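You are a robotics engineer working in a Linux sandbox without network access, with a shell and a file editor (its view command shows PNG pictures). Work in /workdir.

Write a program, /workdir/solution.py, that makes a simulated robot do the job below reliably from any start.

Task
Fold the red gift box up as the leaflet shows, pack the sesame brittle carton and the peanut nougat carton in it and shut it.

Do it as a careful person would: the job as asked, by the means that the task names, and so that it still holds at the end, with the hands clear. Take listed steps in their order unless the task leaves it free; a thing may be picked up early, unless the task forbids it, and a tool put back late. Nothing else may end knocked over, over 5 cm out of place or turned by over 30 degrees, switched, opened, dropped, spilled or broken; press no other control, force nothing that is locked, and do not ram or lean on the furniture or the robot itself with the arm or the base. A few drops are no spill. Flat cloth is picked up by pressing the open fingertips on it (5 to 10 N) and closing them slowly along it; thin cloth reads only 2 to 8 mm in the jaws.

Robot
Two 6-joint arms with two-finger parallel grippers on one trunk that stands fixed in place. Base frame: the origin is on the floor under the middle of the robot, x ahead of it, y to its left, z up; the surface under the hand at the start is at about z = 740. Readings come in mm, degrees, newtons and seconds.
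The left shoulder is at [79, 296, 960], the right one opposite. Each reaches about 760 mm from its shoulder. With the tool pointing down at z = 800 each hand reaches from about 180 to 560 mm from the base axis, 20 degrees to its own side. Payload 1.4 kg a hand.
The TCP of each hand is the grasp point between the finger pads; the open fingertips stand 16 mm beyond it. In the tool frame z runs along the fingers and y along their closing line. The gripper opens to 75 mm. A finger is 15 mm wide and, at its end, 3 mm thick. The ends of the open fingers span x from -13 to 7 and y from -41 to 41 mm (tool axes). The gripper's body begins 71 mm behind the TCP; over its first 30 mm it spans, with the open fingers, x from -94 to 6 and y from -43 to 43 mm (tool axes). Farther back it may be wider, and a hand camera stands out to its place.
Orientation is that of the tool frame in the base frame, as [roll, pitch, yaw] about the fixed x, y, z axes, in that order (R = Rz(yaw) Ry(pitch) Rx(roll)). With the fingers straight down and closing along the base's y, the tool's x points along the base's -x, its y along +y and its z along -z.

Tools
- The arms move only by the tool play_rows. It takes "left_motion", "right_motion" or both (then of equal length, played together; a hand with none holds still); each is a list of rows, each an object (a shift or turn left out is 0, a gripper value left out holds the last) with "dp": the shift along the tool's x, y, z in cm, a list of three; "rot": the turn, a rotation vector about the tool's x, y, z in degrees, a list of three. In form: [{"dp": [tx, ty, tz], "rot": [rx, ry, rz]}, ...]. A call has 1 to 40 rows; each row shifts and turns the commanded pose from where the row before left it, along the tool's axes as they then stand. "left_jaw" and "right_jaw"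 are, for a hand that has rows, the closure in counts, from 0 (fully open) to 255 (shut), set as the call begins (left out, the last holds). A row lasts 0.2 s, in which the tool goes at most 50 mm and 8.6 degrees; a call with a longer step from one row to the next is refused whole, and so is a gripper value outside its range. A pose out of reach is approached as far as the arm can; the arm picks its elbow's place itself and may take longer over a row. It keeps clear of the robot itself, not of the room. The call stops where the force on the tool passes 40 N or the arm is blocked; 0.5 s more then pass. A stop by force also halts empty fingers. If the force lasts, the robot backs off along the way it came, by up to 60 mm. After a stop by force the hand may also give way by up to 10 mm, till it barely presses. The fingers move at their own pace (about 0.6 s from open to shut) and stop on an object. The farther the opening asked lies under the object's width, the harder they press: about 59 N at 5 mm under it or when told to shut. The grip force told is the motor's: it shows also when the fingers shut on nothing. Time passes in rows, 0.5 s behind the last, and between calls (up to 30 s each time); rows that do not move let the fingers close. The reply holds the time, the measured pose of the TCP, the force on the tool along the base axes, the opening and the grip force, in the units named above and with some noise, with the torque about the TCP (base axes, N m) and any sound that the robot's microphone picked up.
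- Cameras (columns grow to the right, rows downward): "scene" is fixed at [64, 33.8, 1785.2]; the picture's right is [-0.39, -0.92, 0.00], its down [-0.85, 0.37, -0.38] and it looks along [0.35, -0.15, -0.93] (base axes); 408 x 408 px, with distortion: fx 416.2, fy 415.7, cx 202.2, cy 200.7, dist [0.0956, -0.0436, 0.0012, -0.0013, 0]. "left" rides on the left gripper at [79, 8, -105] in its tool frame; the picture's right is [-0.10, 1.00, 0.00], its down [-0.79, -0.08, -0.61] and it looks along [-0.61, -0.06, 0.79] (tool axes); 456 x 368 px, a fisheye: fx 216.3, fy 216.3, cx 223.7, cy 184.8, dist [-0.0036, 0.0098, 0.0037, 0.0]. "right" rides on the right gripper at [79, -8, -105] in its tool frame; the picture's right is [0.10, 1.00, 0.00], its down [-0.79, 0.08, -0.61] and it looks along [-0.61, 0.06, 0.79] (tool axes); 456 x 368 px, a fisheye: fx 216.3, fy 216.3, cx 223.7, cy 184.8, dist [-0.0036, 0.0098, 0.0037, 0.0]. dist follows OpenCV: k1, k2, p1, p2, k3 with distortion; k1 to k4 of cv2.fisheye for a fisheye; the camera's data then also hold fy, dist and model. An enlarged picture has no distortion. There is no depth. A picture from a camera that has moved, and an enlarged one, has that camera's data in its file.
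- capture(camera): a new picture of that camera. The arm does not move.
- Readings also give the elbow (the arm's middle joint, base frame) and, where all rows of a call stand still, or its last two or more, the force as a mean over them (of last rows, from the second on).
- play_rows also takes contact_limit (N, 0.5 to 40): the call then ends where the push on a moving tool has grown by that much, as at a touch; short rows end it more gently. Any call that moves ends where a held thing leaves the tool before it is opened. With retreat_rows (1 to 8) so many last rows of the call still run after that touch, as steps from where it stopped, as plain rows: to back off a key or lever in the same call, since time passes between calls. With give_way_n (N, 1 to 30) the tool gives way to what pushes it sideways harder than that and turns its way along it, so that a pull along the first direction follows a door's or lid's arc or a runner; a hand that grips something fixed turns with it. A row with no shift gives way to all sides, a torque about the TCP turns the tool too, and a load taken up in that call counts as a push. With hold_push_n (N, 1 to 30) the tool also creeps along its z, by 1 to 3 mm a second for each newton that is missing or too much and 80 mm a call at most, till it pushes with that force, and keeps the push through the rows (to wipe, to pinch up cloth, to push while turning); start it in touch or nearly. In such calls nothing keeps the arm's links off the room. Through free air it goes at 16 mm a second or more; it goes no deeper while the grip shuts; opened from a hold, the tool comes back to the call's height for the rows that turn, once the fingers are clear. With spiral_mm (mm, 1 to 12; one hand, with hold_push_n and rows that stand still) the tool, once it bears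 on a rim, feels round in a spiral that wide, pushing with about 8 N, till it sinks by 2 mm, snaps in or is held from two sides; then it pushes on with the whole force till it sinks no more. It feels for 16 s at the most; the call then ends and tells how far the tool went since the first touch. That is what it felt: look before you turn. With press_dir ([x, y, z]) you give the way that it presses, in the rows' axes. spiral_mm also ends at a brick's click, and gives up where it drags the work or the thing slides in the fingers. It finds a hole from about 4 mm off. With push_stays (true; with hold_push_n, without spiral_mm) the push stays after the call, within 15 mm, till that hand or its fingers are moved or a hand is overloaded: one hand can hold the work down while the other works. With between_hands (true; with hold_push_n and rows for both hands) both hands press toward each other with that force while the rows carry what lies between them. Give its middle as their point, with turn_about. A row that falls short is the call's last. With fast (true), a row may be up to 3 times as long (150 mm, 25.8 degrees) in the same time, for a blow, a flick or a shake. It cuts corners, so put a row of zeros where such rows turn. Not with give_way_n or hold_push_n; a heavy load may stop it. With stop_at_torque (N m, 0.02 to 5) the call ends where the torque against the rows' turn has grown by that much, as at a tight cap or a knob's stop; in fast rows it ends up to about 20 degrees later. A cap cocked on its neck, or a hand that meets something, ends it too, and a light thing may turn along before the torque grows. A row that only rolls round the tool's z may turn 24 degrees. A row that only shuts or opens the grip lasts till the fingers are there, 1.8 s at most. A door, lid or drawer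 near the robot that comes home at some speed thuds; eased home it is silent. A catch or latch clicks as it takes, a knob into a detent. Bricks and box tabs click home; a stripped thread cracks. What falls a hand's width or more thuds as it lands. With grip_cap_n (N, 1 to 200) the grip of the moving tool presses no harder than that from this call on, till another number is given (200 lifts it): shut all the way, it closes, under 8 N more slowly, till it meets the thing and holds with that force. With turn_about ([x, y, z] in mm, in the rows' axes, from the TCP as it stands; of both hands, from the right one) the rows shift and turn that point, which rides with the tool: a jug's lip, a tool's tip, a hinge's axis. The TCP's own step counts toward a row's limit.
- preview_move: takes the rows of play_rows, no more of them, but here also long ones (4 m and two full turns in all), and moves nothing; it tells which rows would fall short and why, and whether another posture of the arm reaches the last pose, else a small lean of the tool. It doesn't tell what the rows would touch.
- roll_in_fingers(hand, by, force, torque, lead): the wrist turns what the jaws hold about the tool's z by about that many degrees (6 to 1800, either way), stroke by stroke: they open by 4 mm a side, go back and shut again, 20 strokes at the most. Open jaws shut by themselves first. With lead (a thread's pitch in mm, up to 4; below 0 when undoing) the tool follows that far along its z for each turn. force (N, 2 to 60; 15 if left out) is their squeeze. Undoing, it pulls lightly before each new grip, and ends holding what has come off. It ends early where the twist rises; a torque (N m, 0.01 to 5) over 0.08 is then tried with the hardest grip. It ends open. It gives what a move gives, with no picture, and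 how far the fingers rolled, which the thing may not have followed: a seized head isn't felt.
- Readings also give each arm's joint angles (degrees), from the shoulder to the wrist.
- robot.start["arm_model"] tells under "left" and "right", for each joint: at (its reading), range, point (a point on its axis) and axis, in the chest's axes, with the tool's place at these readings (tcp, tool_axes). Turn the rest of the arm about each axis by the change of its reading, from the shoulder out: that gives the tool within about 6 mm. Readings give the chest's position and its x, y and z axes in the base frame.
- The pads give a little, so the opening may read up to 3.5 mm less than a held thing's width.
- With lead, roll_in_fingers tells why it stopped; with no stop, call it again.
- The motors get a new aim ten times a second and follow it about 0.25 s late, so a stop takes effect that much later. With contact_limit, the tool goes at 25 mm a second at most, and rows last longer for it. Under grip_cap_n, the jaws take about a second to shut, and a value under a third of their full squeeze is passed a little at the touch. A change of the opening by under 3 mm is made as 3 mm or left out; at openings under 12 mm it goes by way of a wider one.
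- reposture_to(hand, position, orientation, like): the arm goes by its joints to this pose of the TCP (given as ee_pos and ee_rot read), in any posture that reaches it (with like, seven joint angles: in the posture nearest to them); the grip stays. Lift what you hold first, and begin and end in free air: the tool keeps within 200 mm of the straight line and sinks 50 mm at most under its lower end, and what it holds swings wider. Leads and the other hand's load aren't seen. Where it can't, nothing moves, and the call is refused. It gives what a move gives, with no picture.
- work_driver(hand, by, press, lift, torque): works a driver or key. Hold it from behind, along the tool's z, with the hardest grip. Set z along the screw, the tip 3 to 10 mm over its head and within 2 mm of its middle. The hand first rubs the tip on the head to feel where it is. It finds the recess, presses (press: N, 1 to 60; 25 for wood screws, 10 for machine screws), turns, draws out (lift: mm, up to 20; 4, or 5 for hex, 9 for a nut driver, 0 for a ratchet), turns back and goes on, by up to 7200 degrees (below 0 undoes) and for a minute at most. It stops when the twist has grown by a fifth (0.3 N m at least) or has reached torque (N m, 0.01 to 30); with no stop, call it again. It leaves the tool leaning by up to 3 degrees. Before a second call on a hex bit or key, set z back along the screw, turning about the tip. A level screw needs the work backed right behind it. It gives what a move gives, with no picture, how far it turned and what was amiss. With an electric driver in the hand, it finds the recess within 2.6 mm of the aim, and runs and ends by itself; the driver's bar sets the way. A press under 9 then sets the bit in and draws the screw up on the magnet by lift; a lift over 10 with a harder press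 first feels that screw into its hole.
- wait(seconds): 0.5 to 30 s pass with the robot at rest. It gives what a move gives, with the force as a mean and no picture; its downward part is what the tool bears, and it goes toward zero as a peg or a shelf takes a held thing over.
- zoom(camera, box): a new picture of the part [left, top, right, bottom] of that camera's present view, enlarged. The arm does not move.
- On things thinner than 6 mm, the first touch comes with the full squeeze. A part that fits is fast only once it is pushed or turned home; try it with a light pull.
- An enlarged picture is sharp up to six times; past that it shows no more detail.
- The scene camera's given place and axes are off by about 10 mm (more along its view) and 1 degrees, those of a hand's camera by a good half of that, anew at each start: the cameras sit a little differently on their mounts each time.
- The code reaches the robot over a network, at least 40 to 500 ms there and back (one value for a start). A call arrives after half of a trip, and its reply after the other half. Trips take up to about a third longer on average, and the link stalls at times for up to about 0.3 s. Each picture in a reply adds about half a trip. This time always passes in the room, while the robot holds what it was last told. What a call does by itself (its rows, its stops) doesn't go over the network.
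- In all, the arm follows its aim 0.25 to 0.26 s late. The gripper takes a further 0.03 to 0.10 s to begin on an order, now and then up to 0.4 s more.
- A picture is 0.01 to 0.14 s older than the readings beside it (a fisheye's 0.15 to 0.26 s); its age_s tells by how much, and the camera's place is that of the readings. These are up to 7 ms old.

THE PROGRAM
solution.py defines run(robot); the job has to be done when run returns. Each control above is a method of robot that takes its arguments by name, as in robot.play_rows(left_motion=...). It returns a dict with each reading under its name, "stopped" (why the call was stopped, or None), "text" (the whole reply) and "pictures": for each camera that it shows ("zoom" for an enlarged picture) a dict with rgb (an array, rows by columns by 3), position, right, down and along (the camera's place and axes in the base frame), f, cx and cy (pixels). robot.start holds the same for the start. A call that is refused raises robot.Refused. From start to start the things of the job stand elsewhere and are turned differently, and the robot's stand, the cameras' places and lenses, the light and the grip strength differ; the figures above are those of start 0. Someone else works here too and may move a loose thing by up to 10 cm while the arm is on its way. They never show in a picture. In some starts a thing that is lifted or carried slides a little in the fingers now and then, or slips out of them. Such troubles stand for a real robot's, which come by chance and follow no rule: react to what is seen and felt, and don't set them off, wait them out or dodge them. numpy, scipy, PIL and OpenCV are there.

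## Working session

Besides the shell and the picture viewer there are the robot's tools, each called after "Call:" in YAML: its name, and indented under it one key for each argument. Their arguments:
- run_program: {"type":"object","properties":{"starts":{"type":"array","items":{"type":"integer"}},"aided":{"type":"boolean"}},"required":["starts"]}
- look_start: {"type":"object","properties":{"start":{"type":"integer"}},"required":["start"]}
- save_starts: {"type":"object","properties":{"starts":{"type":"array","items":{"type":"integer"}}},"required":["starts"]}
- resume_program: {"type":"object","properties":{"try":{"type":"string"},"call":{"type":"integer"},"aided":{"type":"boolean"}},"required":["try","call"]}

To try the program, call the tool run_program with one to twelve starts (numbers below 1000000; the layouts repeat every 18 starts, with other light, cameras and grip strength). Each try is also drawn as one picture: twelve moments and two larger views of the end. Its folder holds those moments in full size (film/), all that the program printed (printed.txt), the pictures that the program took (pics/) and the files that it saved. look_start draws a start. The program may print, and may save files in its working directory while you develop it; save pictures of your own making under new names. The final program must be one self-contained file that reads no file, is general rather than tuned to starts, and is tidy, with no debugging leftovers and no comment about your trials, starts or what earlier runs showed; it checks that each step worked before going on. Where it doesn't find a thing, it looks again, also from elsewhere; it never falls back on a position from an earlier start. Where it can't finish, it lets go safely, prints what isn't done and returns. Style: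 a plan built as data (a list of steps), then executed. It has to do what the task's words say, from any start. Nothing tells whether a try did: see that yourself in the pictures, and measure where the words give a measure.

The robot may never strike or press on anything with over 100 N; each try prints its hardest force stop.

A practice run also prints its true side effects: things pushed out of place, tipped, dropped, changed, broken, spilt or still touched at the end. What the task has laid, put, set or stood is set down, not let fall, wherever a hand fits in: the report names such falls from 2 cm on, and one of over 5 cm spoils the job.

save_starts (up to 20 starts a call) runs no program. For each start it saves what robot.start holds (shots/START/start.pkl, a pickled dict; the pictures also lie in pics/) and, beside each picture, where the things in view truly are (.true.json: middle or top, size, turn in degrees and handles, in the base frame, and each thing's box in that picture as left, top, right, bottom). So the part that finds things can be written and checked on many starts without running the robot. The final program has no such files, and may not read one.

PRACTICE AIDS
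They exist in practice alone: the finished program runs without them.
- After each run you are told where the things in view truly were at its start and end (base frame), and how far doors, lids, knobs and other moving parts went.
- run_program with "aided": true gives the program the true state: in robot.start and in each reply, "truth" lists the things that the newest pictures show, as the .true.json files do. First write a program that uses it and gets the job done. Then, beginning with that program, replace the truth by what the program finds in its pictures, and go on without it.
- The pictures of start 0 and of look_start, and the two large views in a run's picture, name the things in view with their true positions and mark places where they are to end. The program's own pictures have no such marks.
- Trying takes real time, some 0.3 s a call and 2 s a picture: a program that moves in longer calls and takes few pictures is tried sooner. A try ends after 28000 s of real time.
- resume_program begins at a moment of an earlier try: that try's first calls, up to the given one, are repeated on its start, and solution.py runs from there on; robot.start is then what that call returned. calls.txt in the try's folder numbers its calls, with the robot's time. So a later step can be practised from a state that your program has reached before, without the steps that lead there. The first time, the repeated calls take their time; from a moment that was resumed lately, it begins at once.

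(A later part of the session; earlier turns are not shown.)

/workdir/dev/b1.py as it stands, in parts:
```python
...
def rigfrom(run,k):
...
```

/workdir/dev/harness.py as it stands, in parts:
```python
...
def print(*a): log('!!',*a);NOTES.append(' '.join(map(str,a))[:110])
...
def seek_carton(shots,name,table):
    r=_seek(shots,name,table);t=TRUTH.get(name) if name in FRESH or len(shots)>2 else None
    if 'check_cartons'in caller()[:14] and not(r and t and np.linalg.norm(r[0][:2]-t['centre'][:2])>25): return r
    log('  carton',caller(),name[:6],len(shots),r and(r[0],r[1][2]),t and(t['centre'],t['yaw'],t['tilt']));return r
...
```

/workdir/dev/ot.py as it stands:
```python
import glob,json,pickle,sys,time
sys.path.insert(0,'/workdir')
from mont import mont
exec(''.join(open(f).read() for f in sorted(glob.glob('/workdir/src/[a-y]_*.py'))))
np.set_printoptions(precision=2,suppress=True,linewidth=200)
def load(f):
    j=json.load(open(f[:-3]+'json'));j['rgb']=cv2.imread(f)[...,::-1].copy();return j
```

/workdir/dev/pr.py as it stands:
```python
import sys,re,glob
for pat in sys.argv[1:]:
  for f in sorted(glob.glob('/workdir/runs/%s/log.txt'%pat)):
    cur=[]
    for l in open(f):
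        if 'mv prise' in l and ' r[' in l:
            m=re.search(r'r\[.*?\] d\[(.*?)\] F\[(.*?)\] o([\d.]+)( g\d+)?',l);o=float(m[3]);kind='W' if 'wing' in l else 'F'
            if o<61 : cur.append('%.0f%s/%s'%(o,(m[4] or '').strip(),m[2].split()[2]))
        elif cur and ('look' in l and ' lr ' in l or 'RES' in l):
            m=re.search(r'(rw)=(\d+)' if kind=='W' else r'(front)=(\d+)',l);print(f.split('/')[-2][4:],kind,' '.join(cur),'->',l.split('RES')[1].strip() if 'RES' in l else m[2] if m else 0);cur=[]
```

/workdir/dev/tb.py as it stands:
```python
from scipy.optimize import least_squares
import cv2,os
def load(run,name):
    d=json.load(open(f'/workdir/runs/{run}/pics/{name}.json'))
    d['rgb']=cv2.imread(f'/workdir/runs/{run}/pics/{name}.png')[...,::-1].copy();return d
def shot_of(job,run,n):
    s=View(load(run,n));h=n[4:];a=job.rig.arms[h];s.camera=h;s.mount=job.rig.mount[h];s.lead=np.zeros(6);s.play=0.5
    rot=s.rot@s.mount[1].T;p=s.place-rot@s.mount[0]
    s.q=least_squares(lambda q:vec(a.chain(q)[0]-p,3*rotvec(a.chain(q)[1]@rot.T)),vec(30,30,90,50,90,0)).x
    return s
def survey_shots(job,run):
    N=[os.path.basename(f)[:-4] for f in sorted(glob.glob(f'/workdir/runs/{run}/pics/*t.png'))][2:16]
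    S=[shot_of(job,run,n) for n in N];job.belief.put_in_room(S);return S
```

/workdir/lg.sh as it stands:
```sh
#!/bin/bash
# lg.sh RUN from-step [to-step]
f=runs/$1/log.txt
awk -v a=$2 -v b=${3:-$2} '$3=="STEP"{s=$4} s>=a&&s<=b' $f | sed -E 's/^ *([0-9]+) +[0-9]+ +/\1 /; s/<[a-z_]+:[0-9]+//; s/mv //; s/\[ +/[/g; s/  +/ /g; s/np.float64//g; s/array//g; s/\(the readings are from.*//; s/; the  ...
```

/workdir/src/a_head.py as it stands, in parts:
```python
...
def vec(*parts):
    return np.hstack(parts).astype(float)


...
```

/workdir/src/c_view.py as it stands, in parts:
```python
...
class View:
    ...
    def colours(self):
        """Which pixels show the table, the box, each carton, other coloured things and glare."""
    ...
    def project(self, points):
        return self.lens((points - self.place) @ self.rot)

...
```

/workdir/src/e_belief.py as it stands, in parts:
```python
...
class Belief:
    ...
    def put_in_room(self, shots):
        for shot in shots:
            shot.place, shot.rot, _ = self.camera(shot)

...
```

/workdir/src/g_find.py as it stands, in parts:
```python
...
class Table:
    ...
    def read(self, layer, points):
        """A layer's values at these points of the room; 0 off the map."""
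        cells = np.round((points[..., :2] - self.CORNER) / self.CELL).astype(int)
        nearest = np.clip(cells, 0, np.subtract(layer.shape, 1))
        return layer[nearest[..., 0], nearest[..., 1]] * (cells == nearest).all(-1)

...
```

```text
truly, parts that move: red gift box right outer wall turns from 90 (shut) to 0 (open) degrees: -0 at the start, -0 to -0 on the way, -0 at the end; red gift box right back ear turns from 90 (shut) to 0 (open) degrees: 0 at the start, 0 to 0 on the way, 0 at the end; red gift box back wall turns from 90 (shut) to 0 (open) degrees: -0 at the start, -0 to -0 on the way, -0 at the end; red gift box right wall top turns from 90 (shut) to 0 (open) degrees: 0 at the start, 0 to 0 on the way, 0 at the end; red gift box right inner wall turns from 90 (shut) to 0 (open) degrees: 0 at the start, 0 to 0 on the way, 0 at the end; red gift box right front ear turns from 90 (shut) to 0 (open) degrees: -0 at the start, -0 to -0 on the way, -0 at the end; red gift box front wall turns from 90 (shut) to 0 (open) degrees: 0 at the start, 0 to 0 on the way, 0 at the end; red gift box right lid wing turns from 90 (shut) to 0 (open) degrees: 0 at the start, 0 to 0 on the way, 0 at the end
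FAILED step 1 t=141 real=237 the right hand was not set afresh (it found no way there; nothing moved) | learn how the arms stand: a move fell short (out of reach) | the right hand was not set afresh (it found no way there; nothing moved) | learn how the arms stand: a move fell short (out of reach) | learn how the arms stand: a move fell short (out of reach) | the right hand was not set afresh (it found no way there; nothing moved) | learn how the arms stand: a move fell short (out of reach) | the right hand was not set afresh (it found no way there; nothing moved) | learn how the arms stand: a move fell short (out of reach)

start 35: the program ran to its end; ended at 229 s after 143 calls; force stops 0; side effects: none; picture: runs/078_start35/film.png
truly, at the start (base frame, mm): red gift box middle [289.0, -118.0, 741.0], turned -109.0 degrees; sesame brittle carton middle [324.0, 192.0, 749.0], turned -29.0 degrees; red gift box inside top [293.0, -120.0, 742.0], turned -109.0 degrees; peanut nougat carton middle [544.0, 104.0, 749.0], turned 67.0 degrees; purple lead middle [322.0, 400.0, 742.0]; green lead middle [322.0, 290.0, 742.0]; purple flat plug middle [441.0, 422.0, 745.0], turned -90.0 degrees; red gift box right outer wall middle [253.0, -220.0, 741.0], turned to -0.0 degrees (shut 90.0, open 0.0); red gift box back wall middle [367.0, -146.0, 741.0], turned to -0.0 degrees (shut 90.0, open 0.0); purple round plug middle [442.0, 378.0, 746.0], turned -90.0 degrees; red gift box right back ear middle [332.0, -239.0, 741.0], turned to 0.0 degrees (shut 90.0, open 0.0); red gift box right wall top middle [243.0, -249.0, 741.0], turned to 0.0 degrees (shut 90.0, open 0.0); red gift box front wall middle [211.0, -91.0, 741.0], turned to 0.0 degrees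 (shut 90.0, open 0.0); red gift box right front ear middle [179.0, -185.0, 741.0], turned to -0.0 degrees (shut 90.0, open 0.0); red gift box right inner wall middle [232.0, -278.0, 741.0], turned to 0.0 degrees (shut 90.0, open 0.0); red gift box left outer wall middle [325.0, -17.0, 741.0], turned to -0.0 degrees (shut 90.0, open 0.0)
truly, at the end (base frame, mm): red gift box middle [289.0, -118.0, 741.0], turned -109.0 degrees; sesame brittle carton middle [326.0, 85.0, 751.0], turned 1.0 degrees; red gift box inside top [293.0, -120.0, 742.0], turned -109.0 degrees; peanut nougat carton middle [618.0, 147.0, 749.0], turned 149.0 degrees; red gift box right outer wall middle [253.0, -220.0, 741.0], turned to 0.0 degrees (shut 90.0, open 0.0); red gift box right wall top middle [243.0, -249.0, 741.0], turned to -0.0 degrees (shut 90.0, open 0.0); red gift box right front ear middle [179.0, -185.0, 741.0], turned to 0.0 degrees (shut 90.0, open 0.0); red gift box right inner wall middle [232.0, -278.0, 741.0], turned to -0.0 degrees (shut 90.0, open 0.0); red gift box left inner wall middle [345.0, 42.0, 741.0], turned to -0.0 degrees (shut 90.0, open 0.0); red gift box left front ear middle [246.0, 2.0, 741.0], turned to -0.0 degrees (shut 90.0, open 0.0); red gift box left wall top middle [335.0, 12.0, 741.0], turned to -0.0 degrees (shut 90.0, open 0.0); red gift box right back ear middle [332.0, -239.0, 741.0], turned to -0.0 degrees (shut 90.0, open 0.0); red gift box left outer wall middle [325.0, -17.0, 741.0], turned to -0.0 degrees (shut 90.0, open 0.0); red gift box front wall middle [211.0, -91.0, 741.0], turned to 0.0 degrees (shut 90.0, open 0.0); red gift box back wall middle [367.0, -146.0, 741.0], turned to -0.0 degrees (shut 90.0, open 0.0); red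 gift box left back ear middle [398.0, -52.0, 741.0], turned to -0.0 degrees (shut 90.0, open 0.0)
truly, parts that move: red gift box right outer wall turns from 90 (shut) to 0 (open) degrees: -0 at the start, -0 to -0 on the way, 0 at the end; red gift box back wall turns from 90 (shut) to 0 (open) degrees: -0 at the start, -0 to -0 on the way, -0 at the end; red gift box right back ear turns from 90 (shut) to 0 (open) degrees: 0 at the start, 0 to 0 on the way, -0 at the end; red gift box right wall top turns from 90 (shut) to 0 (open) degrees: 0 at the start, 0 to 0 on the way, -0 at the end; red gift box front wall turns from 90 (shut) to 0 (open) degrees: 0 at the start, 0 to 0 on the way, 0 at the end; red gift box right front ear turns from 90 (shut) to 0 (open) degrees: -0 at the start, -0 to -0 on the way, 0 at the end; red gift box right inner wall turns from 90 (shut) to 0 (open) degrees: 0 at the start, 0 to 0 on the way, -0 at the end; red gift box left outer wall turns from 90 (shut) to 0 (open) degrees: -0 at the start, -0 to -0 on the way, -0 at the end
FAILED step 1 t=228 real=328 the right hand was not set afresh (it found no way there; nothing moved) | learn how the arms stand: a move fell short (out of reach) | the right hand was not set afresh (it found no way there; nothing moved) | learn how the arms stand: a move fell short (out of reach) | the right hand was not set afresh (it found no way there; nothing moved) | learn how the arms stand: a move fell short (out of reach) | the right hand was not set afresh (it found no way there; nothing moved) | learn how the arms stand: a move fell short (out of reach) | the right hand was not set afresh (it found no way there; nothing moved) | learn how the arms stand: a move fell short (out of reach)
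```

```bash
cd /workdir; for s in 33 24 35; do echo == $s; grep -B3 -m1 "out of reach" runs/078_start$s/log.txt | cut -c11-360; done; echo; for s in 31 32; do echo == $s; grep -B3 -A12 -m1 "passed its limit" runs/078_start$s/log.txt | cut -c1-4,11-230; done
```

```text
== 33
STEP 1 learn how the arms stand
  mv take:1354<park:1462  l[-384  -46  190] d[-2 -1 -2] F[-1  0  0] o74.9  
  mv take:1355<park:1462  r[106 -46 150] d[ 0 -1 -3] F[-1 -2 -1] o74.9  
  mv take:1358<park:1462  r[-267  -39  108] d[76 -2  7] F[ 5 -4  0] o62.9  ['right hand out of reach, approached as far as the arm can: row 17 (row 17: the arm would meet the other arm; short by 3.0 mm and 1.0 degrees)']
== 24
table 188.0 672.0
STEP 1 learn how the arms stand
  mv take:1354<park:1462  l[-379  -66  190] d[ 0 -2 -2] F[ 1 -4 -2] o74.9  
  mv take:1355<park:1462  r[111 -66 150] d[-9  0  0] F[ 0 -1 -1] o74.9  ["right hand out of reach, approached as far as the arm can: row 12 (row 12: the arm would meet the robot's body; short by 7.0 mm and 5.0 degrees)"]
== 35
  mv watch:1215<park:1466  l[-189  -75  150] d[ 0 -1  0] F[-1  1  0] o75.0 r[109 -36 150] d[-2 -1  2] F[1 2 1] o75.0  
  look park:1467<clear:1459 lr 0.97 [ 284.8 -118.3  250.4] (289 -118 -109) 
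  mv take:1354<park:1462  l[-297 -100  190] d[ 0 -1 -3] F[ 1 -4 -2] o75.0  
  mv take:1355<park:1462  r[189 -35 150] d[-45  -2  -2] F[ 0  0 -1] o75.0  ["right hand out of reach, approached as far as the arm can: row 6 (row 6: the arm would meet the robot's body; short by 5.0 mm and 4.0 degrees)"]

== 31
 446  mv bend:1613<roll_over:1791  r[ 61 -19  45] d[ 3 -2 -1] F[ 2 -1  1] o49.4  
 447  mv bend:1613<roll_over:1791  r[ 66 -19  34] d[-2 -1  1] F[ 2 -1  3] o49.7  
 448  mv roll_over:1792<lock_side_wall:1801  r[ 68 -20  20] d[-2 -2 -4] F[0 2 2] o25.7  
 449  mv press_tabs_home:1764<lock_side_wall:1805  r[ 76 -20  20] d[-4 -2 -4] F[ 1 -1 -1] o5.5 g56 stopped in row 2 (right hand): the force on the tool passed its limit at 40 N (the readings are from after the stop); the com
 449!! roll the right inner wall in: a move fell short (stopped in row 2 (right hand): the force on the tool passed its limit at 40 N (the readings are from after the stop); the commanded pose is now the measured one)
 450  mv withdraw:1303  l[-46 -53  37] d[0 0 0] F[0 0 0] o21.6 r[ 72 -21  16] d[0 0 0] F[0 0 0] o25.4  
 451  mv withdraw:1307  l[-73 -53  79] d[ 0 -2 -2] F[ 1  1 -2] o21.6  
 452  mv withdraw:1308  l[-73 -53 160] d[-1  0 -2] F[ 1 -1 -2] o21.6  
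 453  mv withdraw:1307  r[ 72 -33  65] d[ 1 -2 -3] F[ 0  0 -3] o25.4  
 454  mv withdraw:1308  r[ 72 -33 160] d[ 2 -2 -3] F[-2  1 -2] o25.7  
 455  mv watch:1215<find_box:1260  l[-150  -40  150] d[ 0 -1  0] F[2 2 0] o74.9 r[150 -40 150] d[-1  0  0] F[-1  3  0] o74.9  
 459  look find_box:1263 lr 0.20 [373.1 -28.  269.3] (344 -14 -107 tilt 72) lid=-21 ro=38/52* rt=-5/56* ri=61/55* rfe=80/87* rbe=82/86 rw=22/21
 459  look find_box:1263 lr 0.19 [374.1 -31.8 266.6] (344 -14 -107 tilt 72) lid=-21 ro=41/52* rt=0/56* ri=50/55 rfe=80/87* rbe=82/86 rw=22/21
 460  mv watch:1215<find_box:1260  l[-170  -70  190] d[1 1 2] F[ 0  1 -1] o74.9 r[170 -70 190] d[1 0 0] F[ 1 -1 -2] o74.9  
 464  look find_box:1263 lr 0.23 [391.1 -42.3 205.9] (344 -14 -107 tilt 72) lid=-21 ro=94/52* rt=27/56* ri=-2/55* rfe=80/87* rbe=82/86 rw=22/21
 464  look find_box:1263 lr 0.28 [402.4 -69.3 184.4] (344 -14 -107 tilt 72) lid=-21 ro=82/52* rt=-4/56* ri=30/55* rfe=80/87* rbe=82/86 rw=22/21
== 32
 363  mv bend:1613<roll_over:1791  l[-61 -19  45] d[-1 -1 -1] F[-3 -2  2] o49.6  
 364  mv bend:1613<roll_over:1791  l[-66 -19  34] d[3 1 2] F[-1 -1  2] o49.6  
 365  mv roll_over:1792<lock_side_wall:1801  l[-68 -20  20] d[ 0 -2 -5] F[2 1 0] o26.0  
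 366  mv press_tabs_home:1764<lock_side_wall:1805  l[-76 -20  20] d[ 4 -2 -6] F[-1 -1  2] o5.5 g54 stopped in row 2 (right hand): the force on the tool passed its limit at 40 N (the readings are from after the stop); the com
 366!! roll the left inner wall in: a move fell short (stopped in row 2 (right hand): the force on the tool passed its limit at 40 N (the readings are from after the stop); the commanded pose is now the measured one)
 367  mv withdraw:1303  l[-73 -21  15] d[1 0 1] F[1 1 0] o25.4 r[ 47 -49  35] d[0 0 0] F[ 0  0 -1] o21.6  
 368  mv withdraw:1307  l[-72 -33  63] d[ 1 -1 -1] F[ 1  2 -1] o25.4  
 369  mv withdraw:1308  l[-72 -33 160] d[ -1   0 -16] F[ 2  1 -8] o27.5 g12  
 370  mv withdraw:1307  r[ 74 -50  77] d[-29   6  -3] F[ 0 -1  0] o21.6 stopped in row 5 (left hand): the held thing left the tool; the commanded pose is now the measured one ['stopped in row 5 (left hand): the held thing le
 370!! while letting go: a move fell short (stopped in row 5 (left hand): the held thing left the tool; the commanded pose is now the measured one)
 371  mv withdraw:1308  r[ 46 -44 160] d[ 2 -2 -2] F[ 0  0 -2] o21.6  
 372  mv watch:1215<find_box:1260  l[-150  -40  150] d[-3 -1  3] F[0 2 1] o75.0 r[150 -40 150] d[2 1 3] F[-1  2  0] o74.3  
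 376  look find_box:1263 lr 0.23 [384.9  22.6 267.8] (315 30 -77 tilt 68) front=53/83* lid=-20 lo=27/52* lt=-1/55* li=70/55* lfe=83/83 lbe=86/82 ro=46/39* rt=26/6* ri=5/1 rfe=83/81 rbe=88/84 rw=22
 376  look find_box:1263 lr 0.20 [383.7  21.9 269.3] (315 30 -77 tilt 68) front=55/83* lid=-20 lo=27/52* lt=4/55* li=65/55* lfe=83/83 lbe=86/82 ro=46/39* rt=26/6* ri=5/1 rfe=83/81 rbe=88/84 rw=22
 377  mv watch:1215<find_box:1260  l[-170  -70  190] d[-1 -1 -3] F[-1  1 -1] o75.0 r[170 -70 190] d[ 0 -1 -1] F[ 0  0 -1] o74.3  
 381  look find_box:1263 lr 0.27 [368.4  54.1 333.8] (315 30 -77 tilt 68) front=90/83* lid=-20 lo=94/52* lt=34/55* li=-11/55* lfe=83/83 lbe=86/82 ro=46/39* rt=-1/6* ri=109/1* rfe=83/81 rbe=88/84 rw=22
```

```bash
cd /workdir && W=200 ./lg.sh 078_start20 14 | sed -n 12,36p; python3 dev/pr.py '078_*'
```

```text
456 carry:1384 r[205 -25 90] d[0 0 -1] F[0 2 -1] o37.3 g16 
457 look check_unmoved:1253 l 0.78 [359.8 -10.7 269.9] (354 -8 -90) lid=-19/-21 rw=19/18
457 look check_unmoved:1253 l 0.78 [359.8 -10.6 269.9] (354 -8 -90) lid=-19/-21 rw=19/18
458 carry:1384 r[0 27 43] d[1 -5 -4] F[2 -2 1] o37.3 g16 
459 carry:1384 r[0 27 23] d[2 -3 -2] F[0 -1 1] o37.3 g16 
460 carry:1384 r[0 27 15] d[0 -1 -1] F[0 0 0] o37.3 g16 
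461 set_down:1394 r[0 27 15] d[0 -1 -2] F[1 -1 1] o48.3 
462 set_down:1395 r[0 -5 103] d[1 -1 -3] F[1 -2 0] o48.3 
463 set_down:1396 r[0 -5 103] d[0 0 -2] F[1 -1 0] o75.0 
464 carton find_carton:1274 sesame 1 None ([376.0, -6.0, 751.0], 90.0, 0)
465 watch:1215 l[-200 -40 210] d[0 -1 -2] F[-1 -2 -1] o74.6 r[200 -40 210] d[0 0 -1] F[-1 3 1] o75.0 
470 watch:1215 l[-190 10 190] d[1 -1 0] F[1 1 0] o74.6 r[190 10 190] d[-2 0 0] F[0 2 0] o75.0 
474 carton find_carton:1274 sesame 4 None ([376.0, -6.0, 751.0], 90.0, 0)
475 watch:1215 l[-370 10 210] d[-2 -2 -4] F[2 -3 -2] o74.6 r[370 10 210] d[-1 -3 0] F[-1 -3 -1] o75.0 
480 watch:1215 l[-170 -70 190] d[-2 2 1] F[2 2 2] o74.6 r[170 -70 190] d[-1 2 3] F[1 1 1] o75.0 
484 carton find_carton:1274 sesame 4 None ([376.0, -6.0, 751.0], 90.0, 0)
484 !! pack the sesame brittle carton: the sesame brittle carton was not found
485 watch:1215 l[-150 -40 150] d[1 -1 -2] F[0 -1 1] o74.6 r[150 -40 150] d[1 -1 -2] F[-1 0 1] o75.0 
489 look find_box:1263 lr 0.93 [360. -10.6 269.7] (354 -8 -90) lid=-19 rw=18/18
489 carton find_carton:1274 sesame 0 None ([376.0, -6.0, 751.0], 90.0, 0)
490 watch:1215 l[-200 -40 210] d[1 1 -3] F[-1 -3 -1] o74.6 r[200 -40 210] d[0 -1 -2] F[1 -1 0] o75.0 
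495 watch:1215 l[-190 10 190] d[0 1 1] F[1 2 0] o74.6 r[190 10 190] d[-1 0 1] F[-1 1 0] o75.0 
499 carton find_carton:1274 sesame 4 None ([376.0, -6.0, 751.0], 90.0, 0)
500 watch:1215 l[-370 10 210] d[-3 -1 -1] F[1 -2 0] o74.6 r[370 10 210] d[0 -2 -2] F[-2 -4 -2] o75.0 
505 watch:1215 l[-170 -70 190] d[1 0 2] F[1 2 2] o74.6 r[170 -70 190] d[2 -2 2] F[0 2 2] o75.0 
start11 W 51g2/8 51/11 48g5/9 45g9/15 45g9/15 45g9/14 -> 14
start11 F 60/9 60/17 58g4/16 42/19 -> 0
start11 F 60/10 60/16 57g3/16 52g9/20 52g9/16 0/14 -> 5
start11 F 59/8 59/17 56g6/16 54g9/18 54g9/17 54g8/18 54g9/18 -> 21
start18 W 51g3/11 50/14 47g5/14 46g4/17 46g4/16 46g4/14 -> 11
start18 F 60g2/10 60g2/21 58g10/20 58g8/19 53g6/18 53g7/19 53g6/19 -> 21
start20 W 51g2/9 51g2/17 48/18 45g9/17 45g9/16 45g9/16 -> 14
start20 F 60/8 60/16 57g3/17 55g6/18 53g12/17 53g11/18 53g11/18 -> 21
start21 W 51g2/9 51g2/11 48g6/12 48g6/16 46g11/14 46g10/13 -> 11
start21 F 60g2/8 60/16 56g3/15 52g10/15 52g10/19 52g10/18 52g10/17 -> 21
start25 W 51g3/7 51g2/11 49g7/12 48g6/14 46g9/11 46g8/14 -> 10
start25 F 60g2/8 60g2/14 57g5/15 54g7/16 54g6/17 54g15/18 52g10/18 -> 21
start26 W 52g3/9 51/12 49g4/10 46g7/15 46g7/13 46g7/15 -> 10
start26 F 59g2/7 59/16 57g3/16 55g10/18 54g6/18 54g6/18 54g7/17 -> 21
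start28 W 51/10 51/14 48g7/15 48g6/15 48g5/14 42g11/15 -> 11
start28 F 59g2/9 59g3/18 57g5/18 56g7/16 55g8/17 54g8/16 54g7/18 -> 20
start31 W 51g5/10 51g3/12 49g5/11 46g7/14 46g7/15 46g6/14 -> 10
start31 F 59g2/8 59/16 58g8/16 57g7/16 42/16 -> 4
start31 F 59/8 59/18 58g8/15 57g8/17 54g6/18 54g6/17 54g5/18 -> 21
start32 W 51g3/10 51g2/13 48g9/13 48g8/15 48g6/13 42g14/14 -> 12
start32 F 60/9 60/18 57g5/19 53g18/19 53g11/18 53g10/17 53g10/18 -> 19
```

```bash
cd /workdir && cat > /tmp/c.py <<'E'
__name__='x';exec(open('/workdir/dev/b1.py').read());exec(open('/workdir/dev/tb.py').read())
run='078_start20';j=rigfrom(run,14)
N=[os.path.basename(f)[:-4] for f in sorted(glob.glob(f'/workdir/runs/{run}/pics/*t.png'))]
print(N[-50:])
E
python3 /tmp/c.py; sed -n 455,475p runs/078_start20/calls.txt | tr '\n' ';'
```

```text
['520_left', '521_right', '525_left', '526_right', '531_left', '532_right', '536_left', '537_right', '541_left', '542_right', '546_left', '547_right', '551_left', '552_right', '556_left', '557_right', '561_left', '562_right', '566_left', '567_right', '571_left', '573_right', '577_left', '578_right', '582_left', '583_right', '587_left', '588_right', '592_left', '593_right', '597_left', '598_right', '602_left', '603_right', '607_left', '608_right', '612_left', '613_right', '617_left', '618_right', '623_left', '624_right', '628_left', '629_right', '633_left', '634_right', '638_left', '639_right', '643_left', '644_right']
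455 834.2 s play_rows;456 840.9 s play_rows;457 841.1 s capture;458 845.8 s play_rows;459 846.8 s play_rows;460 848.3 s play_rows;461 849.7 s play_rows;462 852.0 s play_rows;463 853.8 s play_rows;464 854.0 s capture;465 859.0 s play_rows;466 859.9 s reposture_to;467 860.7 s reposture_to;468 860.9 s capture;469 861.0 s capture;470 863.6 s play_rows;471 864.4 s reposture_to;472 865.3 s reposture_to;473 865.4 s capture;474 865.6 s capture;475 868.6 s play_rows;
```

```bash
cd /workdir && cat >> /tmp/c.py <<'E'
import io
k=[i for i,n in enumerate(N) if int(n[:3])<520][-3:];ims=[]
for n in [N[k[0]],N[k[1]],N[k[2]],'520_left','521_right','526_right']:
    s=shot_of(j,run,n);j.belief.put_in_room([s]);m=s.colours['sesame brittle'];im=s.rgb.copy();im2=s.rgb.copy();im2[m]=0,255,0
    c=s.project(vec(376,-6,758)).astype(int);x0,y0=np.clip(c-[80,65],0,[296,238]);ims.append(cv2.resize(np.vstack([a[y0:y0+130,x0:x0+160] for a in(im,im2)])[...,::-1],None,fx=1.6,fy=1.6))
    print(n,s.rgb[c[1],c[0]],m.sum(),seek_carton([s],'sesame brittle',j.table))
cv2.imwrite('/workdir/pics/m0.png',np.hstack(ims))
E
python3 /tmp/c.py | tail -6
```

```text
['520_left', '521_right', '525_left', '526_right', '531_left', '532_right', '536_left', '537_right', '541_left', '542_right', '546_left', '547_right', '551_left', '552_right', '556_left', '557_right', '561_left', '562_right', '566_left', '567_right', '571_left', '573_right', '577_left', '578_right', '582_left', '583_right', '587_left', '588_right', '592_left', '593_right', '597_left', '598_right', '602_left', '603_right', '607_left', '608_right', '612_left', '613_right', '617_left', '618_right', '623_left', '624_right', '628_left', '629_right', '633_left', '634_right', '638_left', '639_right', '643_left', '644_right']Traceback (most recent call last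):
  File "/tmp/c.py", line 10, in <module>
    print(n,s.rgb[c[1],c[0]],m.sum(),seek_carton([s],'sesame brittle',j.table))
            ~~~~~^^^^^^^^^^^
IndexError: index 486 is out of bounds for axis 1 with size 456
```

View /workdir/pics/m0.png

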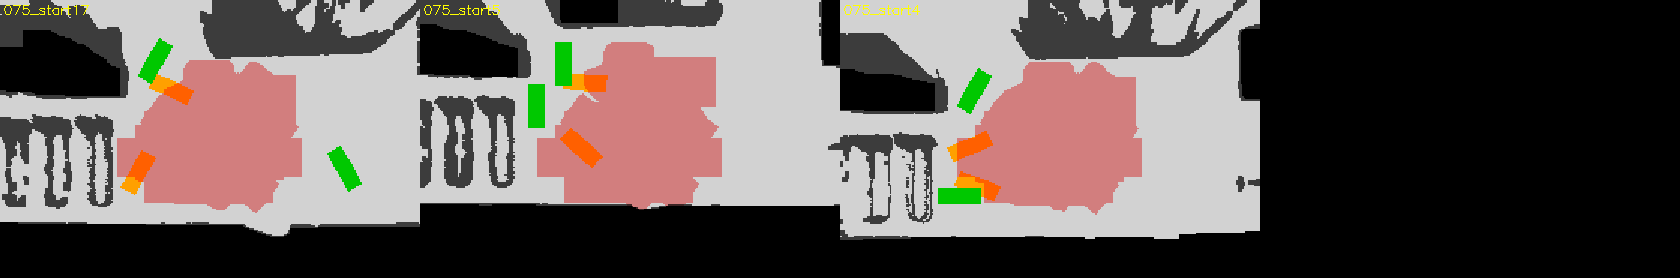

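```bash
cd /workdir && cat >> dev/tb.py <<'E'
def pic_of(run,call):
    C=[l.split() for l in open(f'/workdir/runs/{run}/calls.txt') if l[0].isdigit()];C=[int(c[0]) for c in C if c[-1] in('capture','zoom')]
    N=sorted((os.path.basename(f)[:-4] for f in glob.glob(f'/workdir/runs/{run}/pics/*.png')),key=lambda n:int(n.split('_')[0]))
    return N[len(N)-len(C)+C.index(call)]
E
sed -i "s/h=n\[4:\]/h=n.split('_')[1]/" dev/tb.py
cat > /tmp/c.py <<'E'
__name__='x';exec(open('/workdir/dev/b1.py').read());exec(open('/workdir/dev/tb.py').read())
run='078_start20';j=rigfrom(run,14);ims=[]
for n in [pic_of(run,c) for c in(464,468,469,473,474,488)]:
    s=shot_of(j,run,n);j.belief.put_in_room([s]);m=s.colours['sesame brittle'];im=s.rgb.copy();im2=s.rgb.copy();im2[m]=0,255,0
    c=s.project(vec(376,-6,758)).astype(int);x0,y0=np.clip(c-[80,65],0,[296,238]);ims.append(cv2.resize(np.vstack([a[y0:y0+130,x0:x0+160] for a in(im,im2)])[...,::-1],None,fx=1.6,fy=1.6))
    print(n,s.rgb[c[1],c[0]],m.sum(),seek_carton([s],'sesame brittle',j.table))
cv2.imwrite('/workdir/pics/m0.png',np.hstack(ims))
E
python3 /tmp/c.py | tail -6
```

```text
516_right [255 255 224] 1508 None
520_left [232 193  96] 1802 (array([385.32, -19.82,  89.16]), array([112.,  40.,  18.]))
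521_right [255 244 142] 1190 (array([385.14,  -2.16,  90.57]), array([112.,  40.,  18.]))
525_left [221 180  60] 1308 (array([385.66, -40.27,  87.81]), array([112.,  40.,  18.]))
526_right [251 220  96] 964 (array([387.49,  22.7 ,  88.33]), array([112.,  40.,  18.]))
541_left [207 157  59] 465 None
```

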